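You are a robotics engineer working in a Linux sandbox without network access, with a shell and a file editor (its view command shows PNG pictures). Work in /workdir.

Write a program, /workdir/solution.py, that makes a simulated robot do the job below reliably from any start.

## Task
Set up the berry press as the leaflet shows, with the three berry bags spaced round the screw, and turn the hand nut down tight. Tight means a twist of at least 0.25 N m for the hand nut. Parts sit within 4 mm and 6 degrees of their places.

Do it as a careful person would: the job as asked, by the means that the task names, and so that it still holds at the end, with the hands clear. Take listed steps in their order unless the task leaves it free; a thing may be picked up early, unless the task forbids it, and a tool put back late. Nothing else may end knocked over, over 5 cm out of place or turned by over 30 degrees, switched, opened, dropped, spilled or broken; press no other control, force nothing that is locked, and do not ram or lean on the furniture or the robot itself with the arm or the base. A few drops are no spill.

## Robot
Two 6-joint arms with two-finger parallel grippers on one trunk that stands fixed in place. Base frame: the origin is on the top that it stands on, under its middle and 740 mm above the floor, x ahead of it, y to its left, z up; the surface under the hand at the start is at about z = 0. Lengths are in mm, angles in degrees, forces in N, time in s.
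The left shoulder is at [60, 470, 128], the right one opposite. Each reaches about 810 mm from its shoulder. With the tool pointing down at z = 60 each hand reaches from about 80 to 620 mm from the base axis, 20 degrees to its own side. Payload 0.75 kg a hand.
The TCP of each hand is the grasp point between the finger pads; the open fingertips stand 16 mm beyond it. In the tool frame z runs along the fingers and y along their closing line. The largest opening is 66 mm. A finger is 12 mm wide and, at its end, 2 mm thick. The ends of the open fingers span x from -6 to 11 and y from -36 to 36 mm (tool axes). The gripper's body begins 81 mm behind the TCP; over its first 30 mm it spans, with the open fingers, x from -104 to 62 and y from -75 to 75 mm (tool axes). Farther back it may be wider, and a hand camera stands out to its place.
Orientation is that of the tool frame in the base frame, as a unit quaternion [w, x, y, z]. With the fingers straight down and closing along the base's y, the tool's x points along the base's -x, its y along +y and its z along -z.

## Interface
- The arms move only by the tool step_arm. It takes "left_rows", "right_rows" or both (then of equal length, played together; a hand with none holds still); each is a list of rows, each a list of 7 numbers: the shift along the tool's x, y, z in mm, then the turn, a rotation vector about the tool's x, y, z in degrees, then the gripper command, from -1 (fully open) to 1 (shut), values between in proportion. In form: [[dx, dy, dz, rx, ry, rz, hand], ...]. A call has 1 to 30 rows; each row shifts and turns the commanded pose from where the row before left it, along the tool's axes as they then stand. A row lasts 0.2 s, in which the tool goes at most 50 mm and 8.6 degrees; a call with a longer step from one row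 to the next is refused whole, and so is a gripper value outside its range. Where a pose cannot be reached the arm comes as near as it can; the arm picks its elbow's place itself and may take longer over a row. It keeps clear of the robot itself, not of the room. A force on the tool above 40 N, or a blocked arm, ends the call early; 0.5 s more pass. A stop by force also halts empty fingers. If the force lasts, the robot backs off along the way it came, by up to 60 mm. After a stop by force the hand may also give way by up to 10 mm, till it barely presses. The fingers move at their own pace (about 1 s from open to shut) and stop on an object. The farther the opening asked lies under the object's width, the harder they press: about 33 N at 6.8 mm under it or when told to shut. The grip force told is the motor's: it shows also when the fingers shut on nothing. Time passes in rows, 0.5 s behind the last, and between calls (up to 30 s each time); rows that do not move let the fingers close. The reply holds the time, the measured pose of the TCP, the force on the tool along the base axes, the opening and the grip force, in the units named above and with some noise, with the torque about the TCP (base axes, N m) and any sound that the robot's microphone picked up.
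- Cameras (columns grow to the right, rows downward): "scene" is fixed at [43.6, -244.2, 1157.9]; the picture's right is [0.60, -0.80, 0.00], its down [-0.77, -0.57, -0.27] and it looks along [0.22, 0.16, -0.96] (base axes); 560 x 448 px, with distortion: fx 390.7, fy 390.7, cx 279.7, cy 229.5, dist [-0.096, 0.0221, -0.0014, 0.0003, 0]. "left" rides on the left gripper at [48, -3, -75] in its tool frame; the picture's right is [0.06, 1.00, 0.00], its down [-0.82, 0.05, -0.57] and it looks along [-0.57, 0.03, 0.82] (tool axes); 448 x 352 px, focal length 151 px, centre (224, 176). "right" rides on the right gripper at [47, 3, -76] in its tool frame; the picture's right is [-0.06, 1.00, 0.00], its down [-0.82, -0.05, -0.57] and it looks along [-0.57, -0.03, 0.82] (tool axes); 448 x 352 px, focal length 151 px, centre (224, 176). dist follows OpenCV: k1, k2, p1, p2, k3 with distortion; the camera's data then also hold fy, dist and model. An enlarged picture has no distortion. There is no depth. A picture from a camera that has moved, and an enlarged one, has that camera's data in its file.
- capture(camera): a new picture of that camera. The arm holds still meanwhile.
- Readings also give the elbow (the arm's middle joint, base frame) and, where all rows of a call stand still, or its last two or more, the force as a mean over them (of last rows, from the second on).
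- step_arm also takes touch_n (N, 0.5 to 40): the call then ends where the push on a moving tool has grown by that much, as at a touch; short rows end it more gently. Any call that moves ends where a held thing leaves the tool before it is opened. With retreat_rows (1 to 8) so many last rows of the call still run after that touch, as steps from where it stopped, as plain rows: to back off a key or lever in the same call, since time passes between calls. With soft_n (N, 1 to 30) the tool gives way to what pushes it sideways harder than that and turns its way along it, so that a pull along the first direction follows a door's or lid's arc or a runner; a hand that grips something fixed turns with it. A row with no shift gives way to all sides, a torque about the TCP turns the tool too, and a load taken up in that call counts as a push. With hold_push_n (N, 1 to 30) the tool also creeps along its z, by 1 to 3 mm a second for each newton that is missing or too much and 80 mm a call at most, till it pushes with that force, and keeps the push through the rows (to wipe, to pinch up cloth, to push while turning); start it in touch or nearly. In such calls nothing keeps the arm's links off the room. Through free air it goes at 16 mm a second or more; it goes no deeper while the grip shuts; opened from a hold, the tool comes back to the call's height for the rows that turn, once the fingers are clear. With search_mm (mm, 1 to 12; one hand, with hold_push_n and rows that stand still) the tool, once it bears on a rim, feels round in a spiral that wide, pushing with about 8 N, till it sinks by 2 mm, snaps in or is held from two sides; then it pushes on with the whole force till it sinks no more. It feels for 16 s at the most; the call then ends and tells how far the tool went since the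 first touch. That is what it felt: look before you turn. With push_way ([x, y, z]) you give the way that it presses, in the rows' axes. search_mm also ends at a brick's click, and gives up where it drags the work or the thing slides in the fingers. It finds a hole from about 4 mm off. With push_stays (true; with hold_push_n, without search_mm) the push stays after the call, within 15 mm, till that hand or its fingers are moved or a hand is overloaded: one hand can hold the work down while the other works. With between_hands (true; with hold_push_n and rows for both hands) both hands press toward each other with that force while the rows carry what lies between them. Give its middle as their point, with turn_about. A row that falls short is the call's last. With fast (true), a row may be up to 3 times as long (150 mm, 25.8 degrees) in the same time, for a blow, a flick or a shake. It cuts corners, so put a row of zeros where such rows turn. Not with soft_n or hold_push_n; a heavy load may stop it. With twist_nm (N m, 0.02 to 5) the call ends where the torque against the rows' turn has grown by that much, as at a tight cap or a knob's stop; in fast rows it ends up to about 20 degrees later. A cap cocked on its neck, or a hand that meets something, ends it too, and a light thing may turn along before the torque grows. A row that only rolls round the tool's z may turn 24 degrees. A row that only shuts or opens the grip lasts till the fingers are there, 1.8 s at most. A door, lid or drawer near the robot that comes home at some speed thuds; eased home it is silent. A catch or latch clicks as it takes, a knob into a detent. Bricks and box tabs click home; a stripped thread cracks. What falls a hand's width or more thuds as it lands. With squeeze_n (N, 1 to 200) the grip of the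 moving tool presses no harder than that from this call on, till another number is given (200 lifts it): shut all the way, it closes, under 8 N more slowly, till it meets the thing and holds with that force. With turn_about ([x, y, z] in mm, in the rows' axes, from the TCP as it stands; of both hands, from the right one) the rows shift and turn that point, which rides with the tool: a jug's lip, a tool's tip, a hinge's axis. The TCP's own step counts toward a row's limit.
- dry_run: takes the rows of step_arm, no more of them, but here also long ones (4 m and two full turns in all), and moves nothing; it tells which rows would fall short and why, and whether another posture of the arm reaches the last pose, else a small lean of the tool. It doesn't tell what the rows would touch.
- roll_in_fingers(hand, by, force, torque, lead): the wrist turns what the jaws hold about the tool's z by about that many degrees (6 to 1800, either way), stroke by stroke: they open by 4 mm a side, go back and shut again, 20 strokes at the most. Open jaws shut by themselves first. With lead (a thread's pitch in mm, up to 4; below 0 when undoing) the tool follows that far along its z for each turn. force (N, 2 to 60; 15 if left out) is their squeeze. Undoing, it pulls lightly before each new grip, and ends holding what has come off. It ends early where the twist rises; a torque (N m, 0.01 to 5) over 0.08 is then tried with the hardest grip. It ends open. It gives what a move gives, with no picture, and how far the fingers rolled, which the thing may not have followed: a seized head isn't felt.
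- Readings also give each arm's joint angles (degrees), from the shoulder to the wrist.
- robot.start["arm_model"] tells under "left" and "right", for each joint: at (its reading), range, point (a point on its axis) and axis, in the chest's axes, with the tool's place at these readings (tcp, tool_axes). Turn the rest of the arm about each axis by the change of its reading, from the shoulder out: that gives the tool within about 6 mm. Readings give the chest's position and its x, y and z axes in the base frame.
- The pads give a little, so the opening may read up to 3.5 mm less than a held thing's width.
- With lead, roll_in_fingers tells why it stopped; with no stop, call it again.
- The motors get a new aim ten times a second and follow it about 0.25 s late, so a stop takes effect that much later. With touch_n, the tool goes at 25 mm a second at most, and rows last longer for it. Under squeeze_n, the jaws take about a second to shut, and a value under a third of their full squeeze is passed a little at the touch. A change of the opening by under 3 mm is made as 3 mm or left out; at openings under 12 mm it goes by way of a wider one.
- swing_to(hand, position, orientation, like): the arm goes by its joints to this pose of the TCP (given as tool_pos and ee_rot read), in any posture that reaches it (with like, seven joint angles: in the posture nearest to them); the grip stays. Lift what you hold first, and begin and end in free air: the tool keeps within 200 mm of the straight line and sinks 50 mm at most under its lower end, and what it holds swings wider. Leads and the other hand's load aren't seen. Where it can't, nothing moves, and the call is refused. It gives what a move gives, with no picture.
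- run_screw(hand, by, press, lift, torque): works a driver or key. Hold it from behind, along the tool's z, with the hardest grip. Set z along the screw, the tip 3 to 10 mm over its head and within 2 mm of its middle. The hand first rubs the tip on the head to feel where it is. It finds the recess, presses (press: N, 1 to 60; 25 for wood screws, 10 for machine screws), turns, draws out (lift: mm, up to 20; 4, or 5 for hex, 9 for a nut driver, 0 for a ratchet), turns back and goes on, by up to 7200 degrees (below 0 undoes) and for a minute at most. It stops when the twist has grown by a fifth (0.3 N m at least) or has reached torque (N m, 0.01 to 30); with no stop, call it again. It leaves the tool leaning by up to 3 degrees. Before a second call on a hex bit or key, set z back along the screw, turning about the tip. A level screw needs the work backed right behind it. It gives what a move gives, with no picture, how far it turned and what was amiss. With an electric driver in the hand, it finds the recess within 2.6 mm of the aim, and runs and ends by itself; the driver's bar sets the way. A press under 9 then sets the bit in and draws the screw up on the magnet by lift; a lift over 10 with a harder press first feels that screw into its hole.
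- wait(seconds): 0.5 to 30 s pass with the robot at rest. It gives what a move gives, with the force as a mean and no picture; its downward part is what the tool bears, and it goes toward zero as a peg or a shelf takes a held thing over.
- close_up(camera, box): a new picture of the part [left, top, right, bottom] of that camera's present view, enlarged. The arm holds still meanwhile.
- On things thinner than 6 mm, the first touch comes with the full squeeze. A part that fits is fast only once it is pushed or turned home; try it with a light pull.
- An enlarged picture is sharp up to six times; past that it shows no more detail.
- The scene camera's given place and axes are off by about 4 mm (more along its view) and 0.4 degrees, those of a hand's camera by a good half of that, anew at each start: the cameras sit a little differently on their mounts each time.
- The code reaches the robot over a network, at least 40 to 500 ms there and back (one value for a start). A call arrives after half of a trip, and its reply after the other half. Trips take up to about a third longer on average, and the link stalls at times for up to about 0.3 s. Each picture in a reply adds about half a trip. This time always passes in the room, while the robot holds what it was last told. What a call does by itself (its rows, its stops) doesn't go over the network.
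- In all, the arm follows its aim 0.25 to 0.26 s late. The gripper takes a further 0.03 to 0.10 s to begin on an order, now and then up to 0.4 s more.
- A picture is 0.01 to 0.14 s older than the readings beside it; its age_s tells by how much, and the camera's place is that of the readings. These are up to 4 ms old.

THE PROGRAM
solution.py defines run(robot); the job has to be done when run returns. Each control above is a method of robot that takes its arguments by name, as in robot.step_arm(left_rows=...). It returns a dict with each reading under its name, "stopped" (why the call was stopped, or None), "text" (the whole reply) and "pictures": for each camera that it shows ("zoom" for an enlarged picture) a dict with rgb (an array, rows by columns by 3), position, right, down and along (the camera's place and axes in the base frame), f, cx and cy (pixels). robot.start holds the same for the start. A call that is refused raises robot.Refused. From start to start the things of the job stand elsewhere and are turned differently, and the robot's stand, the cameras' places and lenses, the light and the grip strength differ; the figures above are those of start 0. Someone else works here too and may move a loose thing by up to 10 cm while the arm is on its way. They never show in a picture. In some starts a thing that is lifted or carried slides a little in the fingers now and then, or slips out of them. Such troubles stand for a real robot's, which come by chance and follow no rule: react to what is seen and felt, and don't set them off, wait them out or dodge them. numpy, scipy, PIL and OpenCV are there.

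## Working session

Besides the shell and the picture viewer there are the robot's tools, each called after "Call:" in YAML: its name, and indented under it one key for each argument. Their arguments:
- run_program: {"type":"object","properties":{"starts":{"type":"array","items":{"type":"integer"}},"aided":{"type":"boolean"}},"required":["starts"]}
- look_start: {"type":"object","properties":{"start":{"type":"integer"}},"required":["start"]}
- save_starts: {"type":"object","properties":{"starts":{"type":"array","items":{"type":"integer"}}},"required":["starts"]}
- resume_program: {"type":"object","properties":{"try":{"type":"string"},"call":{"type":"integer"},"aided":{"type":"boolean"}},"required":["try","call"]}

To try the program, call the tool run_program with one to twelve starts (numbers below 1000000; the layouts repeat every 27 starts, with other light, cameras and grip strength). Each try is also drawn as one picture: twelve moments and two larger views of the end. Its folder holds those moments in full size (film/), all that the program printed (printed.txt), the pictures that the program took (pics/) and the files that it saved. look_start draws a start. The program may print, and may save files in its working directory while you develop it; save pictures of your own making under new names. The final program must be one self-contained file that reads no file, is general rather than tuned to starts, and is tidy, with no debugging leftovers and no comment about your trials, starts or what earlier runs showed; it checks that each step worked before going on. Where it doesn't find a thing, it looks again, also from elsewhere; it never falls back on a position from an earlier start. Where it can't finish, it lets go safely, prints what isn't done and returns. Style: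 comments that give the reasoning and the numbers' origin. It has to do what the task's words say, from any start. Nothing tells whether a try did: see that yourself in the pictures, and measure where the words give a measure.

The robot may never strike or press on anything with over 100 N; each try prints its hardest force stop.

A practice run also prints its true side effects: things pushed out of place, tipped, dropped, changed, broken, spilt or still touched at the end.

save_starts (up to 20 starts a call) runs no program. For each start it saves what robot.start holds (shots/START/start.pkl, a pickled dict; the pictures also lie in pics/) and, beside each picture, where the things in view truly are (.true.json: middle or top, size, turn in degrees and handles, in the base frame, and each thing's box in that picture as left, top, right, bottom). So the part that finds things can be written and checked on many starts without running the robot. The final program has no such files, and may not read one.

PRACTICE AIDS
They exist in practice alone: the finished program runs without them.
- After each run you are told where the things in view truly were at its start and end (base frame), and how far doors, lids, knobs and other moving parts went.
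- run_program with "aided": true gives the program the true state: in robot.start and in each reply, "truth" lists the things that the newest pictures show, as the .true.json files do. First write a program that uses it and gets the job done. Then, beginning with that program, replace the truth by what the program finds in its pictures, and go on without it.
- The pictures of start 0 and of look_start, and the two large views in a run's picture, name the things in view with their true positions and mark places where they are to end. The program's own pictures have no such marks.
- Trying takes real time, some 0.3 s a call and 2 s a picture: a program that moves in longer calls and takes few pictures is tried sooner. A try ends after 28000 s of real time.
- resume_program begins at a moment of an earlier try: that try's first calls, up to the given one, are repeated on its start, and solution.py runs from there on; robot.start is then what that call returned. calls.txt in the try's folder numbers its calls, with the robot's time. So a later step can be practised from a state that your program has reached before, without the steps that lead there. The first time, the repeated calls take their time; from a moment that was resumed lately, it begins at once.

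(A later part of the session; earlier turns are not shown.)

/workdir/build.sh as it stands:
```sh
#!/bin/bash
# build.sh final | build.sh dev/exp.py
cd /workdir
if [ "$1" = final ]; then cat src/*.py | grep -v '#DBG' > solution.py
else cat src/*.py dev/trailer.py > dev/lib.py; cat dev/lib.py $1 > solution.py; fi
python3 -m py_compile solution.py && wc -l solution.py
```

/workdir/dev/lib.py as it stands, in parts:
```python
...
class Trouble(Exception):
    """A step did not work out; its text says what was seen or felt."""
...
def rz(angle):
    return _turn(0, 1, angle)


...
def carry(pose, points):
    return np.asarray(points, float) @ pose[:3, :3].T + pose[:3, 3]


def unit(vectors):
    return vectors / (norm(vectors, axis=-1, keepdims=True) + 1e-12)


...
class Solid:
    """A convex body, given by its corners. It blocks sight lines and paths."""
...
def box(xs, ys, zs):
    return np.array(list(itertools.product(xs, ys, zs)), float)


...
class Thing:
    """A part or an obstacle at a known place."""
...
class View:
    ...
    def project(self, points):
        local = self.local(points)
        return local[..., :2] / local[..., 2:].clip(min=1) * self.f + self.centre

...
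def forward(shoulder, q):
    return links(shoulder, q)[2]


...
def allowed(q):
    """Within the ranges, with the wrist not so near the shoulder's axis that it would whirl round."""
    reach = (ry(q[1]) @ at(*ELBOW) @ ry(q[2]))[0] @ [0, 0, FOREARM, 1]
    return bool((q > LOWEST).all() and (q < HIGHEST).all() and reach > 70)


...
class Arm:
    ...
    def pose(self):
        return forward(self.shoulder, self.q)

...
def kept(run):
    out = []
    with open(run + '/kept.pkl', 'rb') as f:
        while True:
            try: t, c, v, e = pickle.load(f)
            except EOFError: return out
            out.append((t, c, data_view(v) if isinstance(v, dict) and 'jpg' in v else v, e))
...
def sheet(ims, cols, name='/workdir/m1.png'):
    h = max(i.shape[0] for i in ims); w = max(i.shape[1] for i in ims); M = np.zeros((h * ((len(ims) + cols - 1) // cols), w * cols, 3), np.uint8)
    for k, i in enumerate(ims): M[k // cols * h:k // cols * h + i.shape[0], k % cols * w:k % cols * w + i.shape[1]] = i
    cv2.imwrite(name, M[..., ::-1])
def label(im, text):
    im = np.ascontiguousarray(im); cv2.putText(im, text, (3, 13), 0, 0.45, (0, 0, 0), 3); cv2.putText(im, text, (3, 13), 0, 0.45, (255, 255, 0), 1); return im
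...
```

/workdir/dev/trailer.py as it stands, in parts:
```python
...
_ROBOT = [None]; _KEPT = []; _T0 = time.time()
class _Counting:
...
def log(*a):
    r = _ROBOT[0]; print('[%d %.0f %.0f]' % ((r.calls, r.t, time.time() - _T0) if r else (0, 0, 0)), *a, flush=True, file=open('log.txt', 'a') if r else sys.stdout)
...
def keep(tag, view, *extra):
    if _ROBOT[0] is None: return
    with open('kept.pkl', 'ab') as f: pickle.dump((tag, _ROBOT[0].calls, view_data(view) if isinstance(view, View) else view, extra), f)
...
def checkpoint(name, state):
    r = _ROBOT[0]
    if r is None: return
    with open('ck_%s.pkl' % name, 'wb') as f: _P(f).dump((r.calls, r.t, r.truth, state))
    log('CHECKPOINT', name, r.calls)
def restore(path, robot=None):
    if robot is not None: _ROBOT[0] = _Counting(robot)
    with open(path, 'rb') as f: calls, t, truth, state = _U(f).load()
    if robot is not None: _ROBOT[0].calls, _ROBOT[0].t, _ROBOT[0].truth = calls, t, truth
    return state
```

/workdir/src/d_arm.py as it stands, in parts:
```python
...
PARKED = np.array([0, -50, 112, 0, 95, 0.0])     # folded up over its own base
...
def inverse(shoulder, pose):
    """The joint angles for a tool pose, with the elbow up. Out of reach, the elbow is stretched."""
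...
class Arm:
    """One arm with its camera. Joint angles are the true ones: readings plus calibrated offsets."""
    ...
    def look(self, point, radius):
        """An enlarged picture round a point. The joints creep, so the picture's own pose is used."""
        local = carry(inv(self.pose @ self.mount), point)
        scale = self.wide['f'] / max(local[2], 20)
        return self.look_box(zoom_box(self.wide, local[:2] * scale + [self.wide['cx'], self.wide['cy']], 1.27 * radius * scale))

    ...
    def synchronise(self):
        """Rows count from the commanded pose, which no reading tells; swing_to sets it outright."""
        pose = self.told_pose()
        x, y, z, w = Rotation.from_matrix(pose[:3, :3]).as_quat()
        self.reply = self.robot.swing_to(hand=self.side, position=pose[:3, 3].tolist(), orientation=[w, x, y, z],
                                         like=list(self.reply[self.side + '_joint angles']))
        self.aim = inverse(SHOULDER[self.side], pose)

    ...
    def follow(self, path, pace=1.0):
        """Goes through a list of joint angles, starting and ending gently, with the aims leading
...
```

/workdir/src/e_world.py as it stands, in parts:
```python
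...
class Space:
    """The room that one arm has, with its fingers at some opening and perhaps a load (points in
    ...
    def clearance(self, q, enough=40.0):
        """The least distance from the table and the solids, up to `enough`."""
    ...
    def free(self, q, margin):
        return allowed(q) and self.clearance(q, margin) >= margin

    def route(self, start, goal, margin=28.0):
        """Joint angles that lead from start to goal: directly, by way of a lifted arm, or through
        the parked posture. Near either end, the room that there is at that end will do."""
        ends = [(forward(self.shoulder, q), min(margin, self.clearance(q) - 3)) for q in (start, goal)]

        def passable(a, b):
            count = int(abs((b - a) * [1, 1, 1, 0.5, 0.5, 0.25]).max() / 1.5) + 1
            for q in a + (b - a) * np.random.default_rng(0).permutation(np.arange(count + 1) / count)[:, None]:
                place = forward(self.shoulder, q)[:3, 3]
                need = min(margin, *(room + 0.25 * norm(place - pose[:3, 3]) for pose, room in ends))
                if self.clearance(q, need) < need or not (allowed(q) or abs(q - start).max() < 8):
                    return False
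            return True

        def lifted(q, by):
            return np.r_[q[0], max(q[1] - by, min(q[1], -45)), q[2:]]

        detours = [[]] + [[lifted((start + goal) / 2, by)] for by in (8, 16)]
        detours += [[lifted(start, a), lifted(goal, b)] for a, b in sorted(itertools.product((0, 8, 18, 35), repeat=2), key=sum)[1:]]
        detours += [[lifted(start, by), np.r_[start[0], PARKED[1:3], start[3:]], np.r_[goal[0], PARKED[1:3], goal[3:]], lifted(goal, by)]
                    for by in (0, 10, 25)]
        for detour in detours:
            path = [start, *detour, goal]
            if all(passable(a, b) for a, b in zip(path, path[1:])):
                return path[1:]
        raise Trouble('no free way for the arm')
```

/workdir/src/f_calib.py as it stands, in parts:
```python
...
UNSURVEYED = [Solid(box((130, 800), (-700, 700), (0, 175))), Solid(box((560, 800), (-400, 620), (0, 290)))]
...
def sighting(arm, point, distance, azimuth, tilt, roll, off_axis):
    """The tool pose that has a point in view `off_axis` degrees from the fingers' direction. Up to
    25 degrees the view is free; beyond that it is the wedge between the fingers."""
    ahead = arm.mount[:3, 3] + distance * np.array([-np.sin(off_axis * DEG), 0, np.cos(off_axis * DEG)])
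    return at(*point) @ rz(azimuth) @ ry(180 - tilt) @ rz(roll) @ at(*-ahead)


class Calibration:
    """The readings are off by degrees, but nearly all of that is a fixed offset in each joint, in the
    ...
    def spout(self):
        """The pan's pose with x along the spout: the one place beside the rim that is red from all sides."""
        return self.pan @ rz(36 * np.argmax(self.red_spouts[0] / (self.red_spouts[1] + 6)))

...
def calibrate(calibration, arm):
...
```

Call:
run_program:
  starts: [8]
  aided: true

```text
start 8: the program crashed; ended at 115 s after 55 calls; force stops 0; side effects: none; picture: runs/016_start8/film.png
truly, at the start (base frame, mm): press pan middle [283.0, 46.0, 85.0], turned -91.0 degrees; drain plate middle [427.0, -336.0, 10.0], turned -165.0 degrees; berry bag middle [240.0, -98.0, 25.0], turned 1.0 degrees; berry bag middle [218.0, 267.0, 25.0], turned 7.0 degrees; berry bag middle [128.0, 222.0, 25.0], turned 76.0 degrees; stave middle [190.0, 347.0, 7.0], turned -42.0 degrees; stave middle [427.0, 274.0, 54.0], turned -71.0 degrees; stave middle [313.0, 492.0, 54.0], turned 178.0 degrees; stave middle [456.0, 139.0, 54.0], turned -78.0 degrees; stave middle [179.0, 458.0, 54.0], turned -176.0 degrees; stave middle [246.0, 397.0, 54.0], turned -127.0 degrees; stave middle [208.0, 194.0, 54.0], turned 113.0 degrees; stave middle [46.0, 301.0, 54.0], turned 15.0 degrees; stave middle [422.0, 331.0, 54.0], turned -103.0 degrees; stave middle [230.0, 532.0, 54.0], turned 106.0 degrees; hoop middle [133.0, -267.0, 8.0], turned 30.0 degrees
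truly, at the end (base frame, mm): press pan middle [283.0, 46.0, 85.0], turned -91.0 degrees; drain plate middle [427.0, -336.0, 10.0], turned -165.0 degrees; berry bag middle [240.0, -98.0, 25.0], turned 1.0 degrees; berry bag middle [218.0, 267.0, 25.0], turned 7.0 degrees; berry bag middle [128.0, 222.0, 25.0], turned 76.0 degrees; stave middle [190.0, 347.0, 7.0], turned -42.0 degrees; stave middle [427.0, 274.0, 54.0], turned -71.0 degrees; stave middle [313.0, 492.0, 54.0], turned 178.0 degrees; stave middle [456.0, 139.0, 54.0], turned -78.0 degrees; stave middle [179.0, 458.0, 54.0], turned -176.0 degrees; stave middle [246.0, 397.0, 54.0], turned -127.0 degrees; stave middle [208.0, 194.0, 54.0], turned 113.0 degrees; stave middle [46.0, 301.0, 54.0], turned 15.0 degrees; stave middle [422.0, 331.0, 54.0], turned -103.0 degrees; stave middle [230.0, 532.0, 54.0], turned 106.0 degrees; hoop middle [133.0, -267.0, 8.0], turned 30.0 degrees
Traceback (most recent call last):
  File "solution.py", line 876, in run
    checkpoint('cal', (arms, cal.spout(), robot.start.get('truth')))
    ~~~~~~~~~~^^^^^^^^^^^^^^^^^^^^^^^^^^^^^^^^^^^^^^^^^^^^^^^^^^^^^^
  File "solution.py", line 858, in checkpoint
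    with open('ck_%s.pkl' % name, 'wb') as f: _P(f).dump((r.calls, r.t, r.truth, state))
                                              ~~~~~~~~~~^^^^^^^^^^^^^^^^^^^^^^^^^^^^^^^^
_pickle.PicklingError: Can't pickle <class '<run_path>.Arm'>: import of module '<run_path>' failed
```

```bash
cd /workdir; tail -3 runs/016_start8/log.txt | cut -c1-600; cd dev; python3 -c "
from lib import *
K=kept('../runs/013_start8'); V=[v for t,c,v,e in K if t=='survey']
g=np.mgrid[700:-100:-1,700:-700:-1,10:11].reshape(3,800,1400).transpose(1,2,0).astype(np.float32)
best=np.zeros(g.shape[:2]); im=np.zeros((*g.shape[:2],3),np.uint8)
for v in V:
    p=v.project(g).astype(np.float32); ok=(p>0).all(2)&(p<v.size-1).all(2); d=unit(v.pose[:3,3]-g)[...,2]*ok
    c=cv2.remap(v.rgb,p,None,cv2.INTER_LINEAR); d=d*(c.max(2)>45)+0.01*ok
    im[d>best]=c[d>best]; best=np.maximum(best,d)
cv2.imwrite('../m1.png',im[...,::-1])"
```

```text
[55 115 94] rms [0.13 0.19 0.24 0.09 0.15 0.03] [ 0.33 -0.04  0.21 -0.8   0.63 -1.02  1.68  0.83 -2.79  0.07 -0.17 -0.16 -0.28  2.    0.12 -0.08 -0.   -0.4  -0.34  0.67  1.77 -0.6  -4.31 -0.09  4.14 -0.49 -0.13  0.01 -0.04  0.29 -2.   -0.05  0.34
  0.11 -4.95  6.23  1.16] [290.36  46.92   0.     0.     0.   179.14] [[  3.37   8.23   6.25   5.87   2.88  91.88   3.7   11.3   10.35   7.42]
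 [ 92.   124.   107.   126.   121.   120.   113.   117.   129.   118.  ]]
```

View /workdir/m1.png

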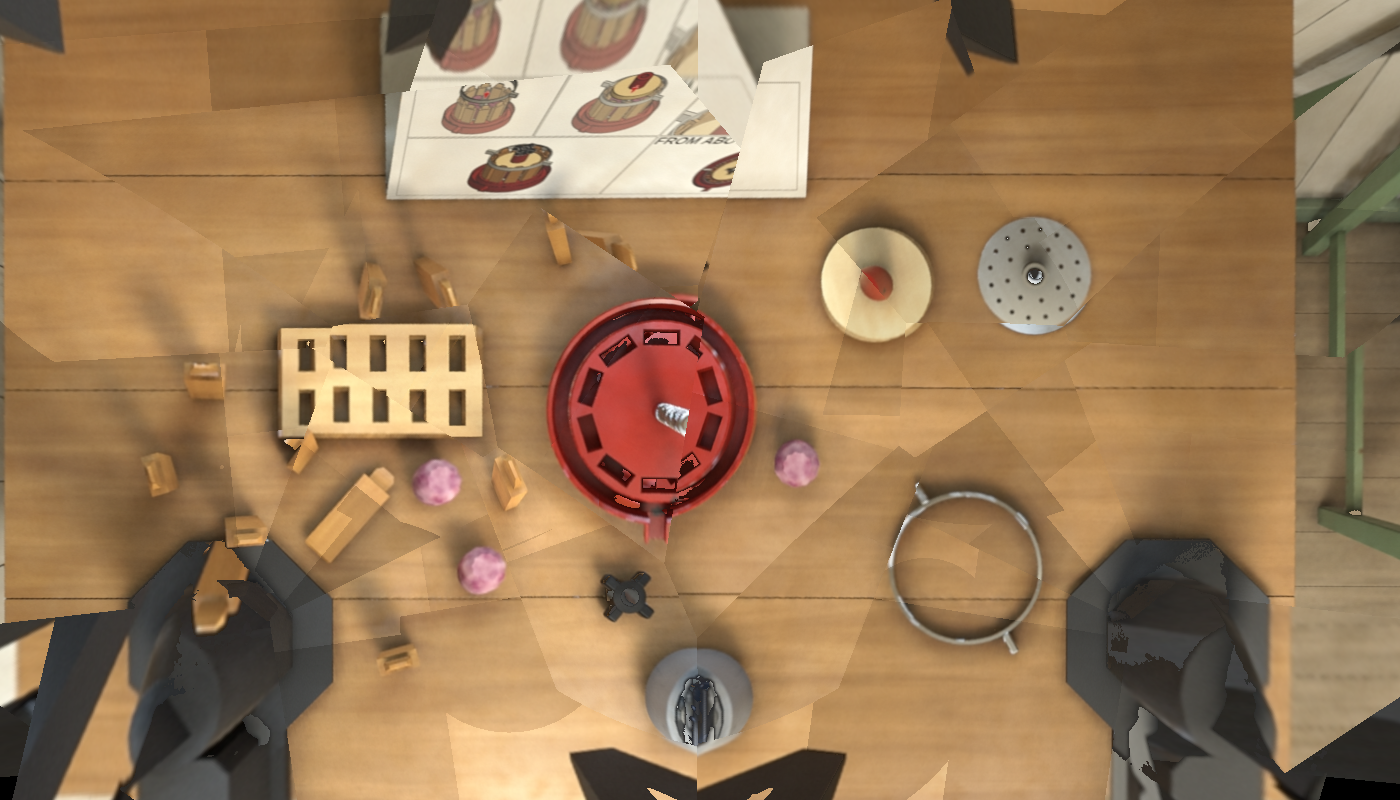

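```bash
cd /workdir; python3 - <<'E'
s=open('dev/trailer.py').read()
s=s.replace("    with open('ck_%s.pkl' % name, 'wb')","    import types; m = sys.modules[__name__] = types.ModuleType(__name__); m.__dict__.update(globals())\n    with open('ck_%s.pkl' % name, 'wb')")
open('dev/trailer.py','w').write(s)
E
cat > dev/x_shapes.py <<'E'

def run(robot):
    robot = _ROBOT[0] = _Counting(robot)
    arms = [Arm(robot, s) for s in ('left', 'right')]
    for arm in arms:
        arm.synchronise(); arm.follow([PARKED])
    cal = Calibration(arms)
    for arm in arms:
        calibrate(cal, arm)
        arm.follow(Space(arm, UNSURVEYED).route(arm.q, PARKED))
    checkpoint('cal', (arms, cal.spout(), robot.start.get('truth')))
    pan = Thing('pan', cal.spout())
    solids = pan.solids + [Solid(box((130, 800), (100, 700), (0, 115))), Solid(box((130, 800), (-700, 700), (0, 60))), Solid(box((500, 800), (-130, 330), (0, 290)))]
    rng = np.random.default_rng(0)
    for name, arm, p, r, d in (('ram', arms[1], (416, -176, 25), 75, 200), ('plate', arms[1], (427, -336, 5), 70, 190), ('hoop', arms[1], (133, -267, 8), 110, 240), ('nut', arms[1], (104, 73, 12), 40, 170), ('bag', arms[1], (240, -98, 25), 40, 170),
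                               ('lying', arms[0], (190, 347, 7), 70, 230), ('stave', arms[0], (208, 194, 54), 70, 220), ('rack', arms[0], (320, 320, 20), 120, 290), ('socket', arms[0], carry(pan.pose @ rz(-108), [67, 0, 40]), 30, 230)):
        if name == 'lying': arms[1].follow(Space(arms[1], solids).route(arms[1].q, PARKED))
        sp = Space(arm, solids); C = []
        for az, tilt, roll in rng.uniform([-180, 0, -180], [180, 75, 180], (1500, 3)):
            pose = sighting(arm, p, d, az, tilt, roll, 18); q = inverse(arm.shoulder, pose)
            if sp.free(q, 25): C.append((q, unit(carry(pose, arm.mount[:3, 3]) - p)))
        D = np.array([c[1] for c in C]); ch = [D[:, 2].argmax()]
        for _ in range(4): ch.append(norm(D[:, None] - D[ch], axis=2).min(1).argmax())
        for k in sorted(ch, key=lambda k: C[k][0][5]):
            try: arm.follow(sp.route(arm.q, C[k][0]))
            except Trouble as e: log(e); continue
            keep(name, arm.look(p, r))
    keep('end', None, pan.pose, robot.truth, robot.start.get('truth'))
E
./build.sh dev/x_shapes.py
```

```text
893 solution.py
```

Call:
run_program:
  starts: [8]
  aided: true

```text
start 8: the program crashed; ended at 194 s after 88 calls; force stops 0; side effects: none; picture: runs/017_start8/film.png
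truly, at the start (base frame, mm): press pan middle [283.0, 46.0, 85.0], turned -91.0 degrees; drain plate middle [427.0, -336.0, 10.0], turned -165.0 degrees; berry bag middle [240.0, -98.0, 25.0], turned 1.0 degrees; berry bag middle [218.0, 267.0, 25.0], turned 7.0 degrees; berry bag middle [128.0, 222.0, 25.0], turned 76.0 degrees; stave middle [190.0, 347.0, 7.0], turned -42.0 degrees; stave middle [427.0, 274.0, 54.0], turned -71.0 degrees; stave middle [313.0, 492.0, 54.0], turned 178.0 degrees; stave middle [456.0, 139.0, 54.0], turned -78.0 degrees; stave middle [179.0, 458.0, 54.0], turned -176.0 degrees; stave middle [246.0, 397.0, 54.0], turned -127.0 degrees; stave middle [208.0, 194.0, 54.0], turned 113.0 degrees; stave middle [46.0, 301.0, 54.0], turned 15.0 degrees; stave middle [422.0, 331.0, 54.0], turned -103.0 degrees; stave middle [230.0, 532.0, 54.0], turned 106.0 degrees; hoop middle [133.0, -267.0, 8.0], turned 30.0 degrees
truly, at the end (base frame, mm): press pan middle [283.0, 46.0, 85.0], turned -91.0 degrees; drain plate middle [427.0, -336.0, 10.0], turned -165.0 degrees; berry bag middle [240.0, -98.0, 25.0], turned 1.0 degrees; berry bag middle [218.0, 267.0, 25.0], turned 7.0 degrees; berry bag middle [128.0, 222.0, 25.0], turned 76.0 degrees; stave middle [190.0, 347.0, 7.0], turned -42.0 degrees; stave middle [427.0, 274.0, 54.0], turned -71.0 degrees; stave middle [313.0, 492.0, 54.0], turned 178.0 degrees; stave middle [456.0, 139.0, 54.0], turned -78.0 degrees; stave middle [179.0, 458.0, 54.0], turned -176.0 degrees; stave middle [246.0, 397.0, 54.0], turned -127.0 degrees; stave middle [208.0, 194.0, 54.0], turned 113.0 degrees; stave middle [46.0, 301.0, 54.0], turned 15.0 degrees; stave middle [422.0, 331.0, 54.0], turned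 -103.0 degrees; stave middle [230.0, 532.0, 54.0], turned 106.0 degrees; hoop middle [133.0, -267.0, 8.0], turned 30.0 degrees
Traceback (most recent call last):
  File "solution.py", line 887, in run
    D = np.array([c[1] for c in C]); ch = [D[:, 2].argmax()]
                                           ~^^^^^^
IndexError: too many indices for array: array is 1-dimensional, but 2 were indexed
```

```bash
cd /workdir/dev; cat ../runs/017_start8/log.txt | grep -v ' cal \|first'; python3 -c "
from lib import *
K=kept('../runs/017_start8'); V=[(t,v) for t,c,v,e in K if t not in('cal','first')]; print([t for t,v in V])
sheet([label(v.rgb,'%d %s'%(i,t)) for i,(t,v) in enumerate(V[:20])],5)"
```

```text
['ram', 'ram', 'ram', 'ram', 'ram', 'plate', 'plate', 'plate', 'plate', 'plate', 'hoop', 'hoop', 'hoop', 'hoop', 'hoop']
```

View /workdir/m1.png

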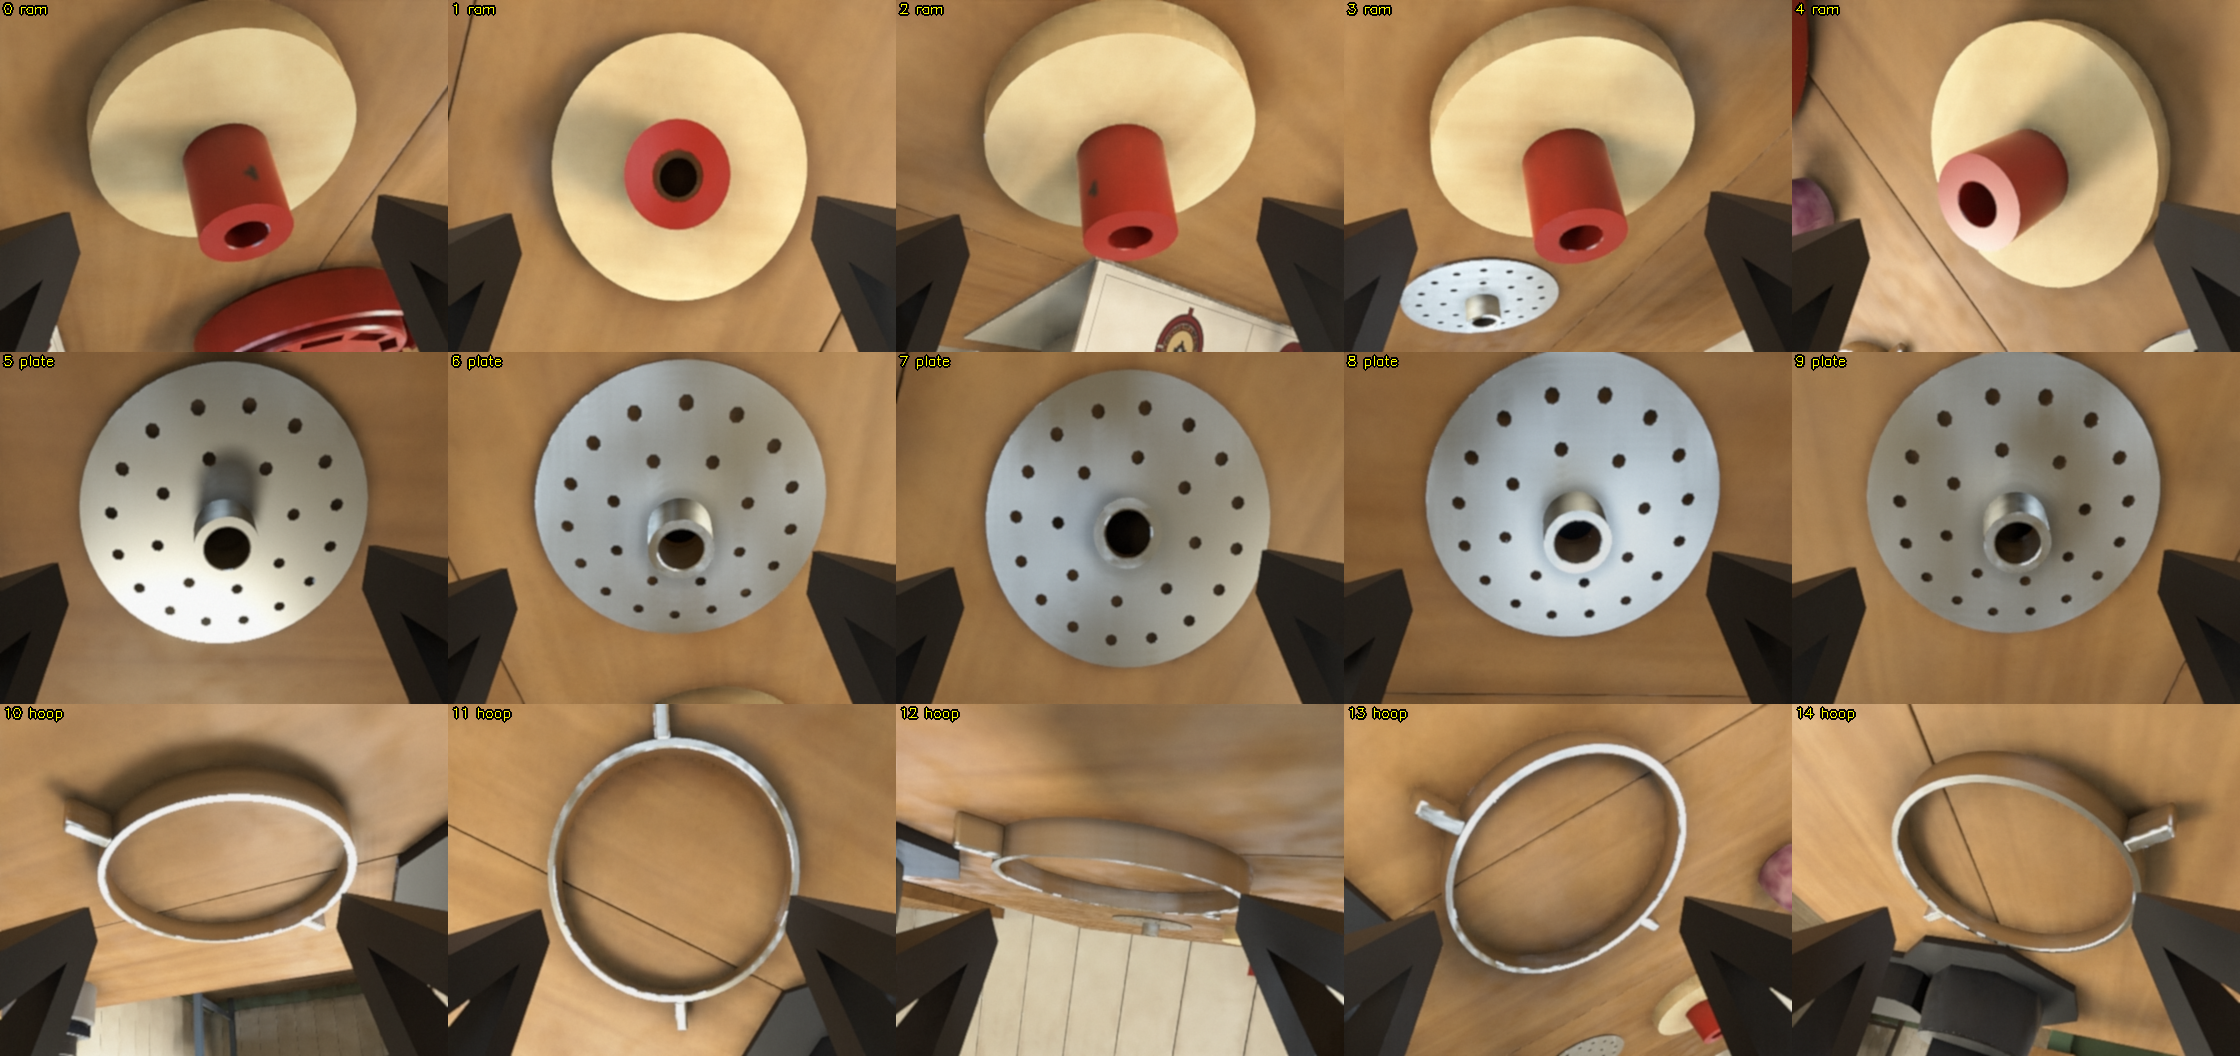

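```bash
cd /workdir; python3 - <<'E'
s=open('dev/x_shapes.py').read()
a=s.index("    robot = _ROBOT"); b=s.index("    solids = pan.solids")
s=s[:a]+"    arms, P, T = restore('/workdir/runs/017_start8/ck_cal.pkl', robot); robot = _ROBOT[0]; pan = Thing('pan', P)\n"+s[b:]
a=s.index("('ram', arms[1]"); b=s.index("('nut', arms[1]")
s=s[:a]+s[b:]
s=s.replace("(104, 73, 12), 40, 170","(104, 73, 12), 40, 210").replace("Solid(box((130, 800), (-700, 700), (0, 60)))","Solid(box((200, 800), (-700, 700), (0, 58)))").replace("sp.free(q, 25)","sp.free(q, 18)").replace("            D = np","            D = np")
s=s.replace("        D = np.array","        if not C: log('none', name); continue\n        D = np.array").replace("(1500, 3)","(2500, 3)")
open('dev/x_shapes.py','w').write(s)
E
./build.sh dev/x_shapes.py; grep CHECK runs/017_start8/log.txt
```

```text
885 solution.py
[55 114 95] CHECKPOINT cal 55
```

Call:
resume_program:
  try: "017_start8"
  call: 55
  aided: true

```text
start 8: the program crashed; ended at 160 s after 13 calls; force stops 0; side effects: none; picture: runs/018_start8/film.png
truly, at the start (base frame, mm): press pan middle [283.0, 46.0, 85.0], turned -91.0 degrees; drain plate middle [427.0, -336.0, 10.0], turned -165.0 degrees; berry bag middle [240.0, -98.0, 25.0], turned 1.0 degrees; berry bag middle [218.0, 267.0, 25.0], turned 7.0 degrees; berry bag middle [128.0, 222.0, 25.0], turned 76.0 degrees; stave middle [190.0, 347.0, 7.0], turned -42.0 degrees; stave middle [427.0, 274.0, 54.0], turned -71.0 degrees; stave middle [313.0, 492.0, 54.0], turned 178.0 degrees; stave middle [456.0, 139.0, 54.0], turned -78.0 degrees; stave middle [179.0, 458.0, 54.0], turned -176.0 degrees; stave middle [246.0, 397.0, 54.0], turned -127.0 degrees; stave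 middle [208.0, 194.0, 54.0], turned 113.0 degrees; stave middle [46.0, 301.0, 54.0], turned 15.0 degrees; stave middle [422.0, 331.0, 54.0], turned -103.0 degrees; stave middle [230.0, 532.0, 54.0], turned 106.0 degrees; hoop middle [133.0, -267.0, 8.0], turned 30.0 degrees
truly, at the end (base frame, mm): press pan middle [283.0, 46.0, 85.0], turned -91.0 degrees; drain plate middle [427.0, -336.0, 10.0], turned -165.0 degrees; berry bag middle [240.0, -98.0, 25.0], turned 1.0 degrees; berry bag middle [218.0, 267.0, 25.0], turned 7.0 degrees; berry bag middle [128.0, 222.0, 25.0], turned 76.0 degrees; stave middle [190.0, 347.0, 7.0], turned -42.0 degrees; stave middle [427.0, 274.0, 54.0], turned -71.0 degrees; stave middle [313.0, 492.0, 54.0], turned 178.0 degrees; stave middle [456.0, 139.0, 54.0], turned -78.0 degrees; stave middle [179.0, 458.0, 54.0], turned -176.0 degrees; stave middle [246.0, 397.0, 54.0], turned -127.0 degrees; stave middle [208.0, 194.0, 54.0], turned 113.0 degrees; stave middle [46.0, 301.0, 54.0], turned 15.0 degrees; stave middle [422.0, 331.0, 54.0], turned -103.0 degrees; stave middle [230.0, 532.0, 54.0], turned 106.0 degrees; hoop middle [133.0, -267.0, 8.0], turned 30.0 degrees
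Traceback (most recent call last):
  File "solution.py", line 873, in run
    if name == 'lying': arms[1].follow(Space(arms[1], solids).route(arms[1].q, PARKED))
                                       ~~~~~~~~~~~~~~~~~~~~~~~~~~~~^^^^^^^^^^^^^^^^^^^
  File "solution.py", line 646, in route
    raise Trouble('no free way for the arm')
<run_path>.Trouble: no free way for the arm
```

```bash
cd /workdir; python3 - <<'E'
s=open('src/e_world.py').read()
a=s.index('    def route(self')
s=s[:a]+'''    def route(self, start, goal, margin=28.0):
        """Joint angles that lead from start to goal: directly, by way of a lifted arm, or along two
        random trees that grow till they meet. Near either end, the room that there is there will do."""
        ends = [(forward(self.shoulder, q)[:3, 3], min(margin, self.clearance(q) - 3)) for q in (start, goal)]
        chance, sweep = np.random.default_rng(0), np.array([1, 1, 1, 0.5, 0.5, 0.25])

        def passable(a, b):
            count = int(abs((b - a) * sweep).max() / 1.5) + 1
            for q in a + (b - a) * chance.permutation(np.arange(1, count + 1) / count)[:, None]:
                place = forward(self.shoulder, q)[:3, 3]
                need = min(margin, *(room + 0.25 * norm(place - end) for end, room in ends))
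                if self.clearance(q, need) < need or not (allowed(q) or abs(q - start).max() < 8):
                    return False
            return True

        def lifted(q, by):
            return np.r_[q[0], max(q[1] - by, min(q[1], -45)), q[2:]]

        detours = [[]] + [[lifted((start + goal) / 2, by)] for by in (8, 16)]
        detours += [[lifted(start, a), lifted(goal, b)] for a, b in sorted(itertools.product((0, 8, 18, 35), repeat=2), key=sum)[1:]]
        for detour in detours:
            path = [start, *detour, goal]
            if all(passable(a, b) for a, b in zip(path, path[1:])):
                return path[1:]
        trees = [[start]], [[goal]]     # each node is kept as the whole way to it
        for k in range(1500):
            own, other = trees[k % 2], trees[1 - k % 2]
            target = chance.uniform(np.minimum(start, goal) - 50, np.maximum(start, goal) + 50)
            way = min(own, key=lambda way: norm((way[-1] - target) * sweep))
            node = way[-1] + (target - way[-1]) * min(1, chance.uniform(4, 30) / norm((target - way[-1]) * sweep))
            if passable(way[-1], node):
                own.append(way + [node])
                back = min(other, key=lambda way: norm((way[-1] - node) * sweep))
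                if passable(node, back[-1]):
                    path = (own[-1] + back[::-1])[::1 - 2 * (k % 2)]
                    for i in range(len(path)):      # cut the corners that can be cut
                        while i + 2 < len(path) and passable(path[i], path[i + 2]):
                            del path[i + 1]
                    return path[1:]
        raise Trouble('no free way for the arm')
'''
open('src/e_world.py','w').write(s)
s=open('dev/x_shapes.py').read()
a=s.index("('nut', arms[1]"); b=s.index("('lying', arms[0]")
s=s[:a]+s[b:]
open('dev/x_shapes.py','w').write(s)
E
./build.sh dev/x_shapes.py; cd dev;  cat ../runs/018_start8/log.txt; python3 -c "
from lib import *
K=kept('../runs/018_start8'); V=[(t,v) for t,c,v,e in K if t not in('cal','first')]; print([t for t,v in V])
sheet([label(v.rgb,'%d %s'%(i,t)) for i,(t,v) in enumerate(V[:20])],3)
arms,P,T=restore('../runs/017_start8/ck_cal.pkl')
solids = Thing('pan',P).solids + [Solid(box((130, 800), (100, 700), (0, 115))), Solid(box((200, 800), (-700, 700), (0, 58))), Solid(box((500, 800), (-130, 330), (0, 290)))]
sp=Space(arms[1],solids); q=V[-1][1].reading+arms[1].offset; print(q,sp.clearance(q),sp.clearance(PARKED)); t=time.time(); print(sp.route(q,PARKED),time.time()-t)
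"
```

```text
898 solution.py
[55 114 79] no free way for the arm
[60 134 92] no free way for the arm
[60 134 93] no free way for the arm
[65 150 104] no free way for the arm
[68 159 111] no free way for the arm
['nut', 'nut', 'bag', 'bag', 'bag']
[ 84.14  32.23  77.87 -27.81  92.7  155.55] 18.358239459973305 40.0
[array([ 78.85,  19.74,  76.56, -24.85,  88.23, 130.02]), array([  0., -50., 112.,   0.,  95.,   0.])] 0.0637967586517334
```

Call:
resume_program:
  try: "017_start8"
  call: 55
  aided: true

```text
start 8: the program ran to its end; ended at 231 s after 45 calls; force stops 0; side effects: none; picture: runs/019_start8/film.png
truly, at the start (base frame, mm): press pan middle [283.0, 46.0, 85.0], turned -91.0 degrees; drain plate middle [427.0, -336.0, 10.0], turned -165.0 degrees; berry bag middle [240.0, -98.0, 25.0], turned 1.0 degrees; berry bag middle [218.0, 267.0, 25.0], turned 7.0 degrees; berry bag middle [128.0, 222.0, 25.0], turned 76.0 degrees; stave middle [190.0, 347.0, 7.0], turned -42.0 degrees; stave middle [427.0, 274.0, 54.0], turned -71.0 degrees; stave middle [313.0, 492.0, 54.0], turned 178.0 degrees; stave middle [456.0, 139.0, 54.0], turned -78.0 degrees; stave middle [179.0, 458.0, 54.0], turned -176.0 degrees; stave middle [246.0, 397.0, 54.0], turned -127.0 degrees; stave middle [208.0, 194.0, 54.0], turned 113.0 degrees; stave middle [46.0, 301.0, 54.0], turned 15.0 degrees; stave middle [422.0, 331.0, 54.0], turned -103.0 degrees; stave middle [230.0, 532.0, 54.0], turned 106.0 degrees; hoop middle [133.0, -267.0, 8.0], turned 30.0 degrees
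truly, at the end (base frame, mm): press pan middle [283.0, 46.0, 85.0], turned -91.0 degrees; drain plate middle [427.0, -336.0, 10.0], turned -165.0 degrees; berry bag middle [240.0, -98.0, 25.0], turned 1.0 degrees; berry bag middle [218.0, 267.0, 25.0], turned 7.0 degrees; berry bag middle [128.0, 222.0, 25.0], turned 76.0 degrees; stave middle [190.0, 347.0, 7.0], turned -42.0 degrees; stave middle [427.0, 274.0, 54.0], turned -71.0 degrees; stave middle [313.0, 492.0, 54.0], turned 178.0 degrees; stave middle [456.0, 139.0, 54.0], turned -78.0 degrees; stave middle [179.0, 458.0, 54.0], turned -176.0 degrees; stave middle [246.0, 397.0, 54.0], turned -127.0 degrees; stave middle [208.0, 194.0, 54.0], turned 113.0 degrees; stave middle [-10.0, 266.0, 7.0], turned 51.0 degrees; stave middle [422.0, 331.0, 54.0], turned -103.0 degrees; stave middle [230.0, 532.0, 54.0], turned 106.0 degrees; hoop middle [133.0, -267.0, 8.0], turned 30.0 degrees
```

View /workdir/m1.png

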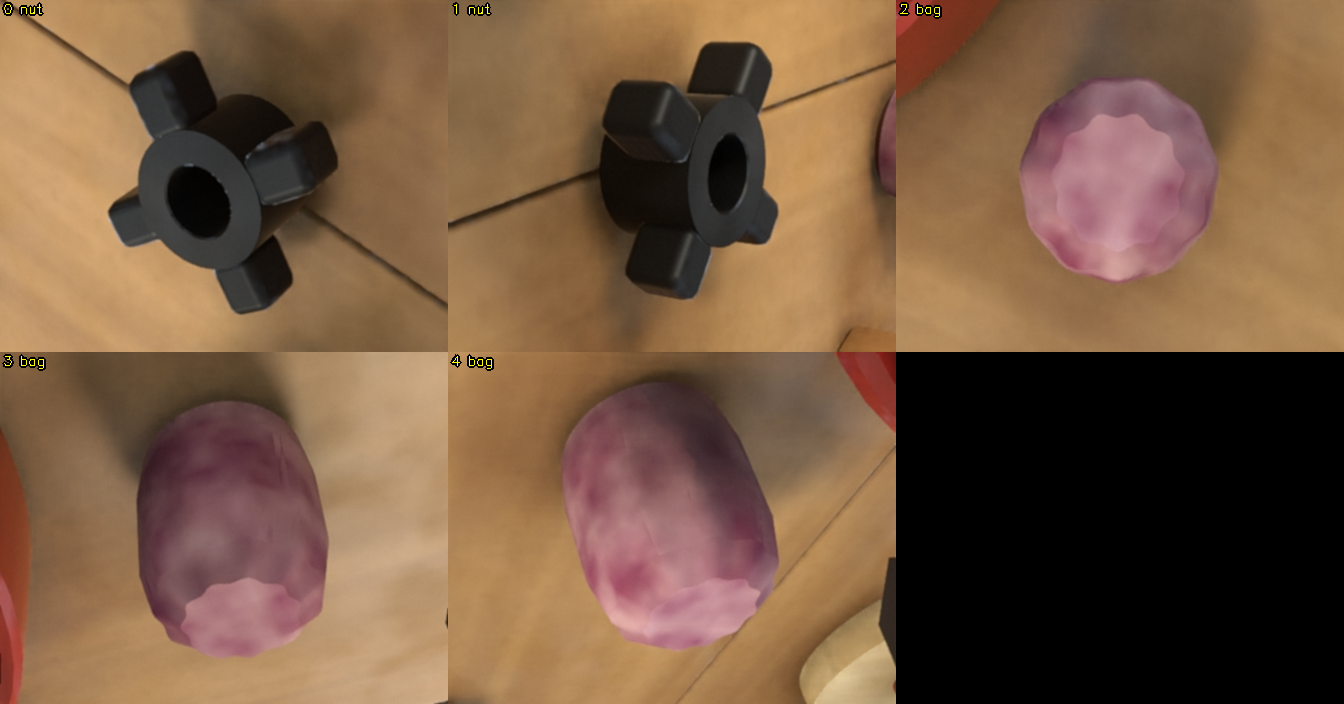

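```bash
cd /workdir/dev;  cat ../runs/019_start8/log.txt; python3 -c "
from lib import *
K=kept('../runs/019_start8'); V=[(t,v) for t,c,v,e in K if t not in('cal','first','end')]
sheet([label(v.rgb,'%d %s'%(i,t)) for i,(t,v) in enumerate(V[:20])],5)"
```

```text
cat: ../runs/019_start8/log.txt: No such file or directory
```

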